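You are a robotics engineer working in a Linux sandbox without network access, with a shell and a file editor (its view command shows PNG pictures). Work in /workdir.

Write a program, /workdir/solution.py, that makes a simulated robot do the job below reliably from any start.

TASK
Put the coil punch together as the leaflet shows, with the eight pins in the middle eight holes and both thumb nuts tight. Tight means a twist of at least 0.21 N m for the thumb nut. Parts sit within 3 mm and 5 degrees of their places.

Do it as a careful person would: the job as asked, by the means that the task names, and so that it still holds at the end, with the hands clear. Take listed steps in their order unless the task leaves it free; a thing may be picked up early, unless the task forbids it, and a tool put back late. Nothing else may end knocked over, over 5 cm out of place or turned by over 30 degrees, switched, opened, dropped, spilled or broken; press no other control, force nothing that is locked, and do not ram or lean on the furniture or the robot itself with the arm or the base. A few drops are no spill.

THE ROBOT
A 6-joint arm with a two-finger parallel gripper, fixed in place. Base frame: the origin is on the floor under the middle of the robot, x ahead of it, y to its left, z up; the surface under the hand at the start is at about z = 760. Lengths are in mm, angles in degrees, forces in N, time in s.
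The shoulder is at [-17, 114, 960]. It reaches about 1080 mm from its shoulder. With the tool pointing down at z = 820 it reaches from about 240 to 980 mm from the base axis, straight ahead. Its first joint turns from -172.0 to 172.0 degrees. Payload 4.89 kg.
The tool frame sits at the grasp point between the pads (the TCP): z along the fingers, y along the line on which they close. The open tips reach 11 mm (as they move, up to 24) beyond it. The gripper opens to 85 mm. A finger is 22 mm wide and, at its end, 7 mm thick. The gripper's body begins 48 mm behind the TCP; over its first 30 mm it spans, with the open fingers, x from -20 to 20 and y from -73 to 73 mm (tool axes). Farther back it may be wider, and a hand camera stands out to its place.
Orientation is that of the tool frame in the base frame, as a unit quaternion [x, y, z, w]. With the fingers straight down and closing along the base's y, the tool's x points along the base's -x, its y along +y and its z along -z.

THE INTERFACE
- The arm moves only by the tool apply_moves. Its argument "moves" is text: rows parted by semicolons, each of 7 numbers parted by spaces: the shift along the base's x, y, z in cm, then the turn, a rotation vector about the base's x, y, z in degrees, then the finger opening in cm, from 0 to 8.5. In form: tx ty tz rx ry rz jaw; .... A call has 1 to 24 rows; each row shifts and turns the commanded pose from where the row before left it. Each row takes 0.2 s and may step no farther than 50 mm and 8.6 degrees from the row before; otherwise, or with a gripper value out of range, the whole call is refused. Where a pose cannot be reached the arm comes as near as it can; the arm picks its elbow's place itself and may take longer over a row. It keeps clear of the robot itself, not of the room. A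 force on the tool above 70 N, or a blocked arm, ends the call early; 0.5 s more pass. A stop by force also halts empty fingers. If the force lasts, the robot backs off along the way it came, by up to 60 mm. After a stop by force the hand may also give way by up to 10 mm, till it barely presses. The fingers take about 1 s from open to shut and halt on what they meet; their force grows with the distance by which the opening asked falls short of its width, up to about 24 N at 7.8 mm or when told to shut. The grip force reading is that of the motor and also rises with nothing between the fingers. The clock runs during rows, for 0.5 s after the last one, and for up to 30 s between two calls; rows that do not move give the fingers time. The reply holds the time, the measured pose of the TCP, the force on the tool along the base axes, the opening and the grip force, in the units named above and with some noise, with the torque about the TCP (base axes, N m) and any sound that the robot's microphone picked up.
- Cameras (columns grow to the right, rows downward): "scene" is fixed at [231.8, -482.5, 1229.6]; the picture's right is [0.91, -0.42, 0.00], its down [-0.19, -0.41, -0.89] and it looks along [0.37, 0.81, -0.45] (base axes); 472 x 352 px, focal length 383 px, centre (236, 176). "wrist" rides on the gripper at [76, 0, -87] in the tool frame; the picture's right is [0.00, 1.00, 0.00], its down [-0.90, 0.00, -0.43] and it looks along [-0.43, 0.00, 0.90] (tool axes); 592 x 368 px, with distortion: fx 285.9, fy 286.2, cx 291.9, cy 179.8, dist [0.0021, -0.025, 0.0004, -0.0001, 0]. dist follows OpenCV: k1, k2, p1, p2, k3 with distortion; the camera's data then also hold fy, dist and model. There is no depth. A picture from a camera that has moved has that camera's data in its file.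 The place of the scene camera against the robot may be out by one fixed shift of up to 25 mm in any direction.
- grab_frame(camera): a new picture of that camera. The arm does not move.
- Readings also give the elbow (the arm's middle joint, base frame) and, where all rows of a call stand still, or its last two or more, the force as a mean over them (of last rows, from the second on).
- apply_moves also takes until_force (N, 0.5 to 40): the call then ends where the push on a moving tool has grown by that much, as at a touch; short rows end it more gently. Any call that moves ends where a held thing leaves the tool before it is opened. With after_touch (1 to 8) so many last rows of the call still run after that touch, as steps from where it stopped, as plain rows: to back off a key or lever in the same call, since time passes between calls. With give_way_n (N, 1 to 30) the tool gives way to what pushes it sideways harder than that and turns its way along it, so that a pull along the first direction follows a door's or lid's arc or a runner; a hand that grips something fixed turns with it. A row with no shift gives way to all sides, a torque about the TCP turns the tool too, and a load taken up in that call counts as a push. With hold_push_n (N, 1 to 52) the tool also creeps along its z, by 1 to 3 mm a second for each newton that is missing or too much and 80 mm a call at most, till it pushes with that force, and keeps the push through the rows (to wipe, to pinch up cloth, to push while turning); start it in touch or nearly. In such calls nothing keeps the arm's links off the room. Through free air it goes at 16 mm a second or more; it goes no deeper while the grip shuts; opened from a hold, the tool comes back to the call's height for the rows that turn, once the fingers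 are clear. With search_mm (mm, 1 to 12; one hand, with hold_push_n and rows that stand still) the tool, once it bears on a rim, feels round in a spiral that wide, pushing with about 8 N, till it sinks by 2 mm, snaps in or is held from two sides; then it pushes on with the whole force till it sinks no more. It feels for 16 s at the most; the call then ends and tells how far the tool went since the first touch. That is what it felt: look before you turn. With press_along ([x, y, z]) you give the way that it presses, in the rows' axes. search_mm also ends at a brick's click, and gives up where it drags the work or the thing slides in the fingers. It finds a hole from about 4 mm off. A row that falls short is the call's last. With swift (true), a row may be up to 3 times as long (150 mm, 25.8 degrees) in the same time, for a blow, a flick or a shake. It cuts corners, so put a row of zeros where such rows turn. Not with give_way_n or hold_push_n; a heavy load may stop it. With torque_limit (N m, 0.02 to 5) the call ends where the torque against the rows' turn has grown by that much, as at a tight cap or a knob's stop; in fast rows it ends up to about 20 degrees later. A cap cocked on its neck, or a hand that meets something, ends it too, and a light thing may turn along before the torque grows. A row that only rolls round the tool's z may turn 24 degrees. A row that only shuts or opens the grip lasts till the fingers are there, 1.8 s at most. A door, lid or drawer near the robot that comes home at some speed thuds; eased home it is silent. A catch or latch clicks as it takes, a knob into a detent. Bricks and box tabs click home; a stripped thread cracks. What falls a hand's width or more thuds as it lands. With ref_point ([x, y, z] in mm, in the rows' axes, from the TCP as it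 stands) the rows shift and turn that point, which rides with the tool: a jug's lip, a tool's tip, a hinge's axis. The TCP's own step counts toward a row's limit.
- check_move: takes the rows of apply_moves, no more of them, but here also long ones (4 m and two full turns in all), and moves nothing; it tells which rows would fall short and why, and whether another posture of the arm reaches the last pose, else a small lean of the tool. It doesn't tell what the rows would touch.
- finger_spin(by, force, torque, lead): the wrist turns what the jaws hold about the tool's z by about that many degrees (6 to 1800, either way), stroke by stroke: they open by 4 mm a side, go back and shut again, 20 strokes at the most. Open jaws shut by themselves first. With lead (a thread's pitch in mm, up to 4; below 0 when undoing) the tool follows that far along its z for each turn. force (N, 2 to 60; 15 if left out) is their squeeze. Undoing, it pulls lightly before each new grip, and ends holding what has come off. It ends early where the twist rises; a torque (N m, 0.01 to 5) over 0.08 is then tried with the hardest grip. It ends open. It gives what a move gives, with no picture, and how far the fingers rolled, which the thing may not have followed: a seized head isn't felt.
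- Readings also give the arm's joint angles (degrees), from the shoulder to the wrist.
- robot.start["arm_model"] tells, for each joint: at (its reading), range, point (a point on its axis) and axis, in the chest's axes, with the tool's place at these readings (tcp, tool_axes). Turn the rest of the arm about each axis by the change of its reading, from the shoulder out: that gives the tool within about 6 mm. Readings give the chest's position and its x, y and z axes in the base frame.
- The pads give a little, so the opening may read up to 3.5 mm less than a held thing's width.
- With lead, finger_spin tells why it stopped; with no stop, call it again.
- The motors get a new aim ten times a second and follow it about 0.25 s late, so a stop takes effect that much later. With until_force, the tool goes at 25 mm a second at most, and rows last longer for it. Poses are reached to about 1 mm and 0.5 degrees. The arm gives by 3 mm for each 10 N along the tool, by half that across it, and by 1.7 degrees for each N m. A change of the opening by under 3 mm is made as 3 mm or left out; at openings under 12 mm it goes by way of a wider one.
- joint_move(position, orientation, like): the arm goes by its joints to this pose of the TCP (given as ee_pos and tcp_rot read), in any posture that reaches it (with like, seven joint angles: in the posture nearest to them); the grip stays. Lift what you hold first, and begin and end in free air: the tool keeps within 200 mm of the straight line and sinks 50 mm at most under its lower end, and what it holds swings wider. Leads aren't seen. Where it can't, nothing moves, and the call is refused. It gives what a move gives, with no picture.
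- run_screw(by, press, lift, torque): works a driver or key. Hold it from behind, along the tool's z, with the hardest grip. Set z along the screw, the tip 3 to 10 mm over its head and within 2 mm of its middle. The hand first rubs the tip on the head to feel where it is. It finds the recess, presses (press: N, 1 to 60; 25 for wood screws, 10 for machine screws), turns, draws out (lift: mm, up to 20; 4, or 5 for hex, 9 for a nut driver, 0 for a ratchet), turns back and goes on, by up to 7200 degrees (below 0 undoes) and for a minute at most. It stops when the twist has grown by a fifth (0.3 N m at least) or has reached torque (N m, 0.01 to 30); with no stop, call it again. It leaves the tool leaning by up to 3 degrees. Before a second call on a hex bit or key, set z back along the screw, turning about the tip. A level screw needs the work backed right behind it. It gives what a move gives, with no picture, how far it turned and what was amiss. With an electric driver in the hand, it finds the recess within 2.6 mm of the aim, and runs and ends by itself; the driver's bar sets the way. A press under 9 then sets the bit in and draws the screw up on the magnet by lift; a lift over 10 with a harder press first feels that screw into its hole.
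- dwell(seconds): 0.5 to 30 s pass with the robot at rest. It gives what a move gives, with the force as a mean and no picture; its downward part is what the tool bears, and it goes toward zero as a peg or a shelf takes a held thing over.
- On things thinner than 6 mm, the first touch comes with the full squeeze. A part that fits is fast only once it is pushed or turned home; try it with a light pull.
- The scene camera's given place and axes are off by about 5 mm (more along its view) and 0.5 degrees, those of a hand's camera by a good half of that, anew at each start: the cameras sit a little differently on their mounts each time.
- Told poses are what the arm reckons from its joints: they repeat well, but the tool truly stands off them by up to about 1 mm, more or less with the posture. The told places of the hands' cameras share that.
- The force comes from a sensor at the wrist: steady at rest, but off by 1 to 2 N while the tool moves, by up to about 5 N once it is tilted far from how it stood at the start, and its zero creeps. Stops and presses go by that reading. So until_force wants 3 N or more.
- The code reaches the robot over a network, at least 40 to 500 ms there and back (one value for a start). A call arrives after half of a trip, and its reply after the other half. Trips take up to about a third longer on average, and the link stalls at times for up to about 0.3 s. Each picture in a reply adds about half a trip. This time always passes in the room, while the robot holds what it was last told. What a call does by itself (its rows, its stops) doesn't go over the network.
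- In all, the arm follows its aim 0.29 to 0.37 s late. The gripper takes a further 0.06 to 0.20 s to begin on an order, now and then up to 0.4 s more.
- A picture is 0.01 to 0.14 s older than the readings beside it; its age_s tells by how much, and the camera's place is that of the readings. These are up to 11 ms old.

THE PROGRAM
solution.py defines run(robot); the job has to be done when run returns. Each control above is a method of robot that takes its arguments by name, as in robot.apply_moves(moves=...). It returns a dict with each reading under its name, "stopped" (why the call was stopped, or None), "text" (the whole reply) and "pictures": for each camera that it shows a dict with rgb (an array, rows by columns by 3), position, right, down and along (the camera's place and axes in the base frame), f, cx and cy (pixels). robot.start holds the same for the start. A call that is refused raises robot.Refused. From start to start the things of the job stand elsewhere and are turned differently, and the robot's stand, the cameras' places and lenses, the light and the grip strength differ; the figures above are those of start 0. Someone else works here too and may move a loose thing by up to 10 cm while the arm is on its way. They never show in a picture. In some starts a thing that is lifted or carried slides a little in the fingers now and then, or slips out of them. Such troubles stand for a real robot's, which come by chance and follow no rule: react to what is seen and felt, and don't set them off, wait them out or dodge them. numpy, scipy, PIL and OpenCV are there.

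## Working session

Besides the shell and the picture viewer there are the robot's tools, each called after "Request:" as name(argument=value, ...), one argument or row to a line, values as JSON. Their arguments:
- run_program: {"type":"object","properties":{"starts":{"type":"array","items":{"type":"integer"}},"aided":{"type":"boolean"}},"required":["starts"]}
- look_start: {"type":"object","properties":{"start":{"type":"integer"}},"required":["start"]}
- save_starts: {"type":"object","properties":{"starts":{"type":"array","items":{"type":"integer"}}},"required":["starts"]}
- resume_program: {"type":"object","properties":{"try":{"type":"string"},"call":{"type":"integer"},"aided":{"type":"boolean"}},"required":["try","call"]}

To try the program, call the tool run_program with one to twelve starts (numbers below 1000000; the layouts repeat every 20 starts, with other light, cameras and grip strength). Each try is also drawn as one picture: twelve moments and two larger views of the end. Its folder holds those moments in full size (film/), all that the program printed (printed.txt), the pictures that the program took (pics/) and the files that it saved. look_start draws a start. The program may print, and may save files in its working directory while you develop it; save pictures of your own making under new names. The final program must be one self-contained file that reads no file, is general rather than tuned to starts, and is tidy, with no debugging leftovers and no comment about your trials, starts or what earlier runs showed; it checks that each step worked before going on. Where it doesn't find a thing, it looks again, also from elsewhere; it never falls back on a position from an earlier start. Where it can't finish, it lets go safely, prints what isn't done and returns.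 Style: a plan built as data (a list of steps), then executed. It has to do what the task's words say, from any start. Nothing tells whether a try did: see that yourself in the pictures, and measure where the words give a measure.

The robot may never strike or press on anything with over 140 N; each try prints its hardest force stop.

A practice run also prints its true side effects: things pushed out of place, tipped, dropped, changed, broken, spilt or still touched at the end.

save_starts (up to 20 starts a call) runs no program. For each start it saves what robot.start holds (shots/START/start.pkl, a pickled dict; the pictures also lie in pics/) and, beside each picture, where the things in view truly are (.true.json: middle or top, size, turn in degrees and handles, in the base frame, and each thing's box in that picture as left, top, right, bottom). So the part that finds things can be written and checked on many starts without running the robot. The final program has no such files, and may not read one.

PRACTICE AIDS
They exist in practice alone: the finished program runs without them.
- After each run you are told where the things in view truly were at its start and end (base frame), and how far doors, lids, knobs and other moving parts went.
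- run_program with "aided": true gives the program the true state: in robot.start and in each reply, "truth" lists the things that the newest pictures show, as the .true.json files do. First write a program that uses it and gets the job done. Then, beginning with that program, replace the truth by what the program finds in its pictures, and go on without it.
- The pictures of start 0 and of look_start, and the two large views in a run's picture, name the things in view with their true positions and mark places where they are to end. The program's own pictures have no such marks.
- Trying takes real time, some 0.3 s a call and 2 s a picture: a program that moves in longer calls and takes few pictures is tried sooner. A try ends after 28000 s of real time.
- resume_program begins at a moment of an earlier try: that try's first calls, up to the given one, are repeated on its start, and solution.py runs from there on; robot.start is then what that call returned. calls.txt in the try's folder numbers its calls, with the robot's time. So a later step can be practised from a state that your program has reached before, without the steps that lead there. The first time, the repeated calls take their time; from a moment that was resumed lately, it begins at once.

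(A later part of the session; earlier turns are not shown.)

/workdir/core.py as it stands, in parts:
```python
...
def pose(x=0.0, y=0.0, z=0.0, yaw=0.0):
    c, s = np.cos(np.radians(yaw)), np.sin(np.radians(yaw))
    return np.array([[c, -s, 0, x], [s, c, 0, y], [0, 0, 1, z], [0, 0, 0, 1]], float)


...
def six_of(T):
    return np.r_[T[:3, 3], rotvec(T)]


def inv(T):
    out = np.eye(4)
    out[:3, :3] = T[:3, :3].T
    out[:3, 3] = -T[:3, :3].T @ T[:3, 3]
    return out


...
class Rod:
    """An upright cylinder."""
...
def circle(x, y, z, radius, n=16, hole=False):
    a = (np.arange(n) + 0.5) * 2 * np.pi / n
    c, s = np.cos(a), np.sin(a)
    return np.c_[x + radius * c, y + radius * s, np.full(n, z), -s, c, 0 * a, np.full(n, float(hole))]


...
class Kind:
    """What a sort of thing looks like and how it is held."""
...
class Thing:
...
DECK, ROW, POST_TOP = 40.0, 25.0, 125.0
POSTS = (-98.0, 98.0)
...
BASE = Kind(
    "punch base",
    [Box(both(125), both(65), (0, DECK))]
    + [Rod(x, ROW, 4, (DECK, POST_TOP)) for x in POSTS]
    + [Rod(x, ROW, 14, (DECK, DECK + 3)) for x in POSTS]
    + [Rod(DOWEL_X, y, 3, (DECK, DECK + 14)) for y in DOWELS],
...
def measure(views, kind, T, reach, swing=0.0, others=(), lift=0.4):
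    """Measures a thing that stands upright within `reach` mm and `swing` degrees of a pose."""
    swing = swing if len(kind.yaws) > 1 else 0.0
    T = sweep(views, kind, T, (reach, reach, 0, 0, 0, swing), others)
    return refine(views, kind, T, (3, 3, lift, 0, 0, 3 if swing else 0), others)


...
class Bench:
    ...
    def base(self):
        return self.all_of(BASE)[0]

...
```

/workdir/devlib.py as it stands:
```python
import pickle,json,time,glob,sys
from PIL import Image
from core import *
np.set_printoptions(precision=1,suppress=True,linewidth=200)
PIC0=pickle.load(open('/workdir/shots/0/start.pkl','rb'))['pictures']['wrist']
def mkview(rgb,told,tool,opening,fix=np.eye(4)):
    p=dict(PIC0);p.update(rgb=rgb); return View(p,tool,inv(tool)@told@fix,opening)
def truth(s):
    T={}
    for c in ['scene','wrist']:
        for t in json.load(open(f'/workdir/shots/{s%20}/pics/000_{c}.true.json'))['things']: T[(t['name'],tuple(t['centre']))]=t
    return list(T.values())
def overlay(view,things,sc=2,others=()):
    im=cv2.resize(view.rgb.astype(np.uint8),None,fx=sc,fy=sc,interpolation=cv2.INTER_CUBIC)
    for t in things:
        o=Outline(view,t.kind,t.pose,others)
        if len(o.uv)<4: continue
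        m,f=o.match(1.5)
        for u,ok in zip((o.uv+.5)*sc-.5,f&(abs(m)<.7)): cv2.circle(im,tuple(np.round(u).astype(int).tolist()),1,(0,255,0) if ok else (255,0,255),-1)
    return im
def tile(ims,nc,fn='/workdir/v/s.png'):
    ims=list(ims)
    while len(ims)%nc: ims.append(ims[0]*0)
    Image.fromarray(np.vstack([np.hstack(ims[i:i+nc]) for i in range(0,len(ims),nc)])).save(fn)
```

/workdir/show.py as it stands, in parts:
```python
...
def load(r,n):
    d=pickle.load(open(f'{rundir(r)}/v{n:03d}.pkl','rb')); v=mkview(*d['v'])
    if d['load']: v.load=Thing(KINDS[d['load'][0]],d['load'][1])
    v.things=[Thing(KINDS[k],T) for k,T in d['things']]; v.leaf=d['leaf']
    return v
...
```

```bash
cd /workdir && ./lg 025 | head -12; ./lg 024 | head -30 | cut -c1-150; OMP_NUM_THREADS=1 python show.py 025 5 2 "(236,356,110,250)" 0 0o
```

```text
[469] settle [0.16 -0.02 -0.13] [0. 0. 0.11]
[470] move 15 {4} STOP row 10: F z 141.1 F [0.1 -0.4 0.9] M [0.1 0.02 0.01] w 30.0
[470] X nut z 114.6
[472] spin {'by': 360, 'force': 15, 'torque': 0.3, 'lead': 1.25} {'stopped': None, 'ee_pos': [764.9, 311.9, 899.9], 'wrist_force': [-0.8, -0.4, 0.4], 'mean force': [-0.71, -0.18, 0.32], 'wrist_torque'
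[472] X nut z 113.4 yaw 29.0 t 754.3 [764.9 311.9]
[474] spin {'by': 720, 'force': 15, 'torque': 0.3, 'lead': 1.25} {'stopped': None, 'ee_pos': [765.3, 312.3, 897.5], 'wrist_force': [-0.1, -0.9, 0.0], 'mean force': [-0.36, -1.01, -0.28], 'wrist_torque
[474] X nut z 111.0 yaw 29.0 t 808.9 [765.3 312.3]
[476] spin {'by': 720, 'force': 15, 'torque': 0.3, 'lead': 1.25} {'stopped': None, 'ee_pos': [764.8, 312.4, 895.0], 'wrist_force': [-0.2, -0.6, 0.7], 'mean force': [-0.18, -0.5, 0.56], 'wrist_torque':
[476] X nut z 108.5 yaw 29.0 t 862.7 [764.8 312.4]
[478] spin {'by': 720, 'force': 15, 'torque': 0.3, 'lead': 1.25} {'stopped': 'the twist at the wrist rose to the torque asked for', 'ee_pos': [765.2, 312.3, 893.7], 'wrist_force': [-0.6, -0.5, -0.3], 
[478] X nut z 107.2 yaw 24.0 t 900.7 [765.2 312.3]
[479] END
[462] move 7 {3} STOP row 6: F z 151.5 F [-1.2 -1. 0.1] M [0.14 -0.03 0.] w 30.0
[462] X [0.04 -0.08] False 125.0 [-1.2 -1. 0.1]
[465] move 7 {3} STOP row 6: F z 152.0 F [-0.4 -0.3 0.3] M [0.03 -0.06 -0.01] w 30.0
[465] X [0.04 -1.48] False 125.5 [-0.4 -0.3 0.3]
[468] move 7 {3} STOP row 5: F z 152.0 F [-0.2 -0.7 0.5] M [0.1 -0.04 0.] w 30.0
[468] X [-0.26 -1.78] False 125.5 [-0.2 -0.7 0.5]
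[471] move 7 {3} OK z 146.8 F [-0.7 -0.5 0.4] M [0.1 -0.13 0.02] w 30.0
[471] X [-0.68 -0.85] True 120.3 [-0.7 -0.5 0.4]
[474] move 7 {3} OK z 146.6 F [-1. -0.6 -0.1] M [0.07 -0.17 0.] w 30.0
[474] X [-0.38 -0.55] True 120.1 [-1. -0.6 -0.1]
[477] move 7 {3} OK z 146.7 F [0. -0.4 -0.4] M [0.04 -0.01 -0.01] w 30.0
[477] X [-0.48 -0.55] True 120.2 [0. -0.4 -0.4]
[480] move 7 {3} STOP row 5: F z 152.2 F [0.2 -1. 0.5] M [0.14 0.01 0.01] w 30.0
[480] X [-0.68 -2.15] False 125.7 [0.2 -1. 0.5]
[483] move 7 {3} STOP row 5: F z 151.9 F [-0.3 -0.6 0.2] M [0.06 -0.04 0.] w 30.0
[483] X [0.39 -1.96] False 125.4 [-0.3 -0.6 0.2]
[486] move 7 {3} STOP row 6: F z 152.0 F [-0.1 -1.1 0.6] M [0.16 -0.02 -0.01] w 30.0
[486] X [-0.01 -1.09] False 125.5 [-0.1 -1.1 0.6]
[489] move 7 {3} OK z 146.6 F [-0.4 -0.5 -0.5] M [0.04 -0.07 0.02] w 30.0
[489] X [-0.48 -0.35] True 120.1 [-0.4 -0.5 -0.5]
[492] move 7 {3} OK z 146.6 F [-0.2 -0.3 -0.5] M [0.03 -0.04 0.02] w 30.0
[492] X [-0.48 -0.25] True 120.1 [-0.2 -0.3 -0.5]
[495] move 7 {3} STOP row 5: F z 152.1 F [-0.6 -0.3 0.8] M [0.04 -0.08 0.01] w 30.0
[495] X [-0.38 -1.75] False 125.6 [-0.6 -0.3 0.8]
[498] move 7 {3} STOP row 5: F z 152.1 F [-0.3 -0.8 0.2] M [0.14 -0.05 -0.01] w 30.0
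[498] X [0.29 -1.09] False 125.6 [-0.3 -0.8 0.2]
[501] move 7 {3} STOP row 5: F z 151.8 F [-0.9 -0.6 0.3] M [0.09 -0.15 0.] w 30.0
[501] X [0.7 -1.16] False 125.3 [-0.9 -0.6 0.3]
[504] move 7 {3} STOP row 6: F z 151.6 F [-0.6 0.3 0.1] M [0.04 0.03 0.] w 30.0
[504] X [0.62 -1.15] False 125.1 [-0.6 0.3 0.1]
```

View /workdir/v/s.png

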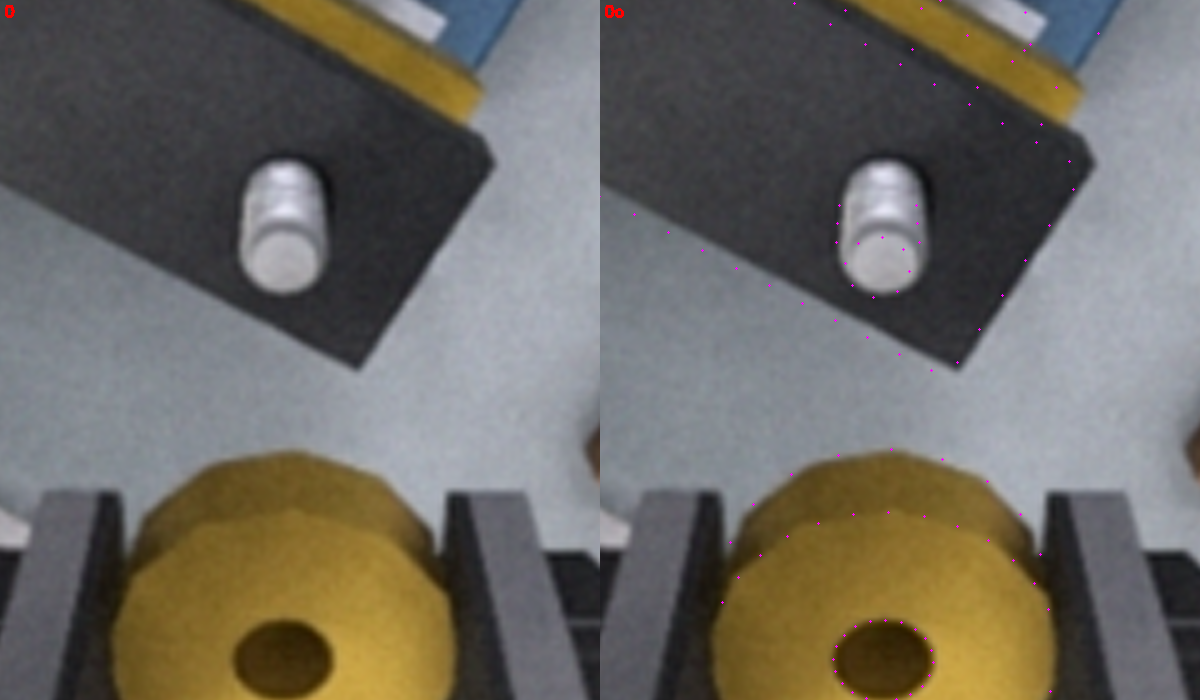

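```bash
cd /workdir && cat > t_post.py <<'E'
from show import *
np.set_printoptions(precision=2)
v=load('025',0); base=[t for t in v.things if t.kind is BASE][0]
T=base.pose@pose(POSTS[0],ROW,107)
ims=[]
for r,rr in ((3.0,4),(3.2,3.9),(3.4,3.9),(3.3,3.8)):
    K=Kind('stud',[Rod(0,0,4,(0,17)),Rod(0,0,r,(17,18))],[circle(0,0,18,r,20)],rounds=[Rod(0,0,rr,(2,16))])
    f=measure([v],K,T,3,lift=.01); print(r,rr,six_of(inv(T)@f.pose)[:3],(f.pose-T)[:3,3],f.support,f.count)
    ims.append(overlay(v,[Thing(K,f.pose)],10)[1350:1750,2750:3100])
tile(ims,4)
d=pickle.load(open(glob.glob('runs/021*/s0460.pkl')[0],'rb'))[1]; print(d['aim']@d['held'][1],T)
E
OMP_NUM_THREADS=1 python t_post.py
```

```text
3.0 4 [-0.31 -0.67  0.  ] [-0.67  0.32  0.  ] 0.9473684210526315 38
3.2 3.9 [-0.29 -0.59  0.  ] [-0.59  0.31  0.  ] 0.9210526315789473 38
3.4 3.9 [ 0.05 -1.04  0.  ] [-1.04 -0.03  0.  ] 0.7894736842105263 38
3.3 3.8 [-0.12 -0.48  0.  ] [-0.48  0.13  0.  ] 0.5526315789473685 38
[[ -0.02   1.    -0.   765.59]
 [ -1.    -0.02  -0.   310.54]
 [ -0.     0.     1.   887.44]
 [  0.     0.     0.     1.  ]] [[ -0.02   1.    -0.   765.3 ]
 [ -1.    -0.02  -0.   311.68]
 [ -0.     0.     1.   866.58]
 [  0.     0.     0.     1.  ]]
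```

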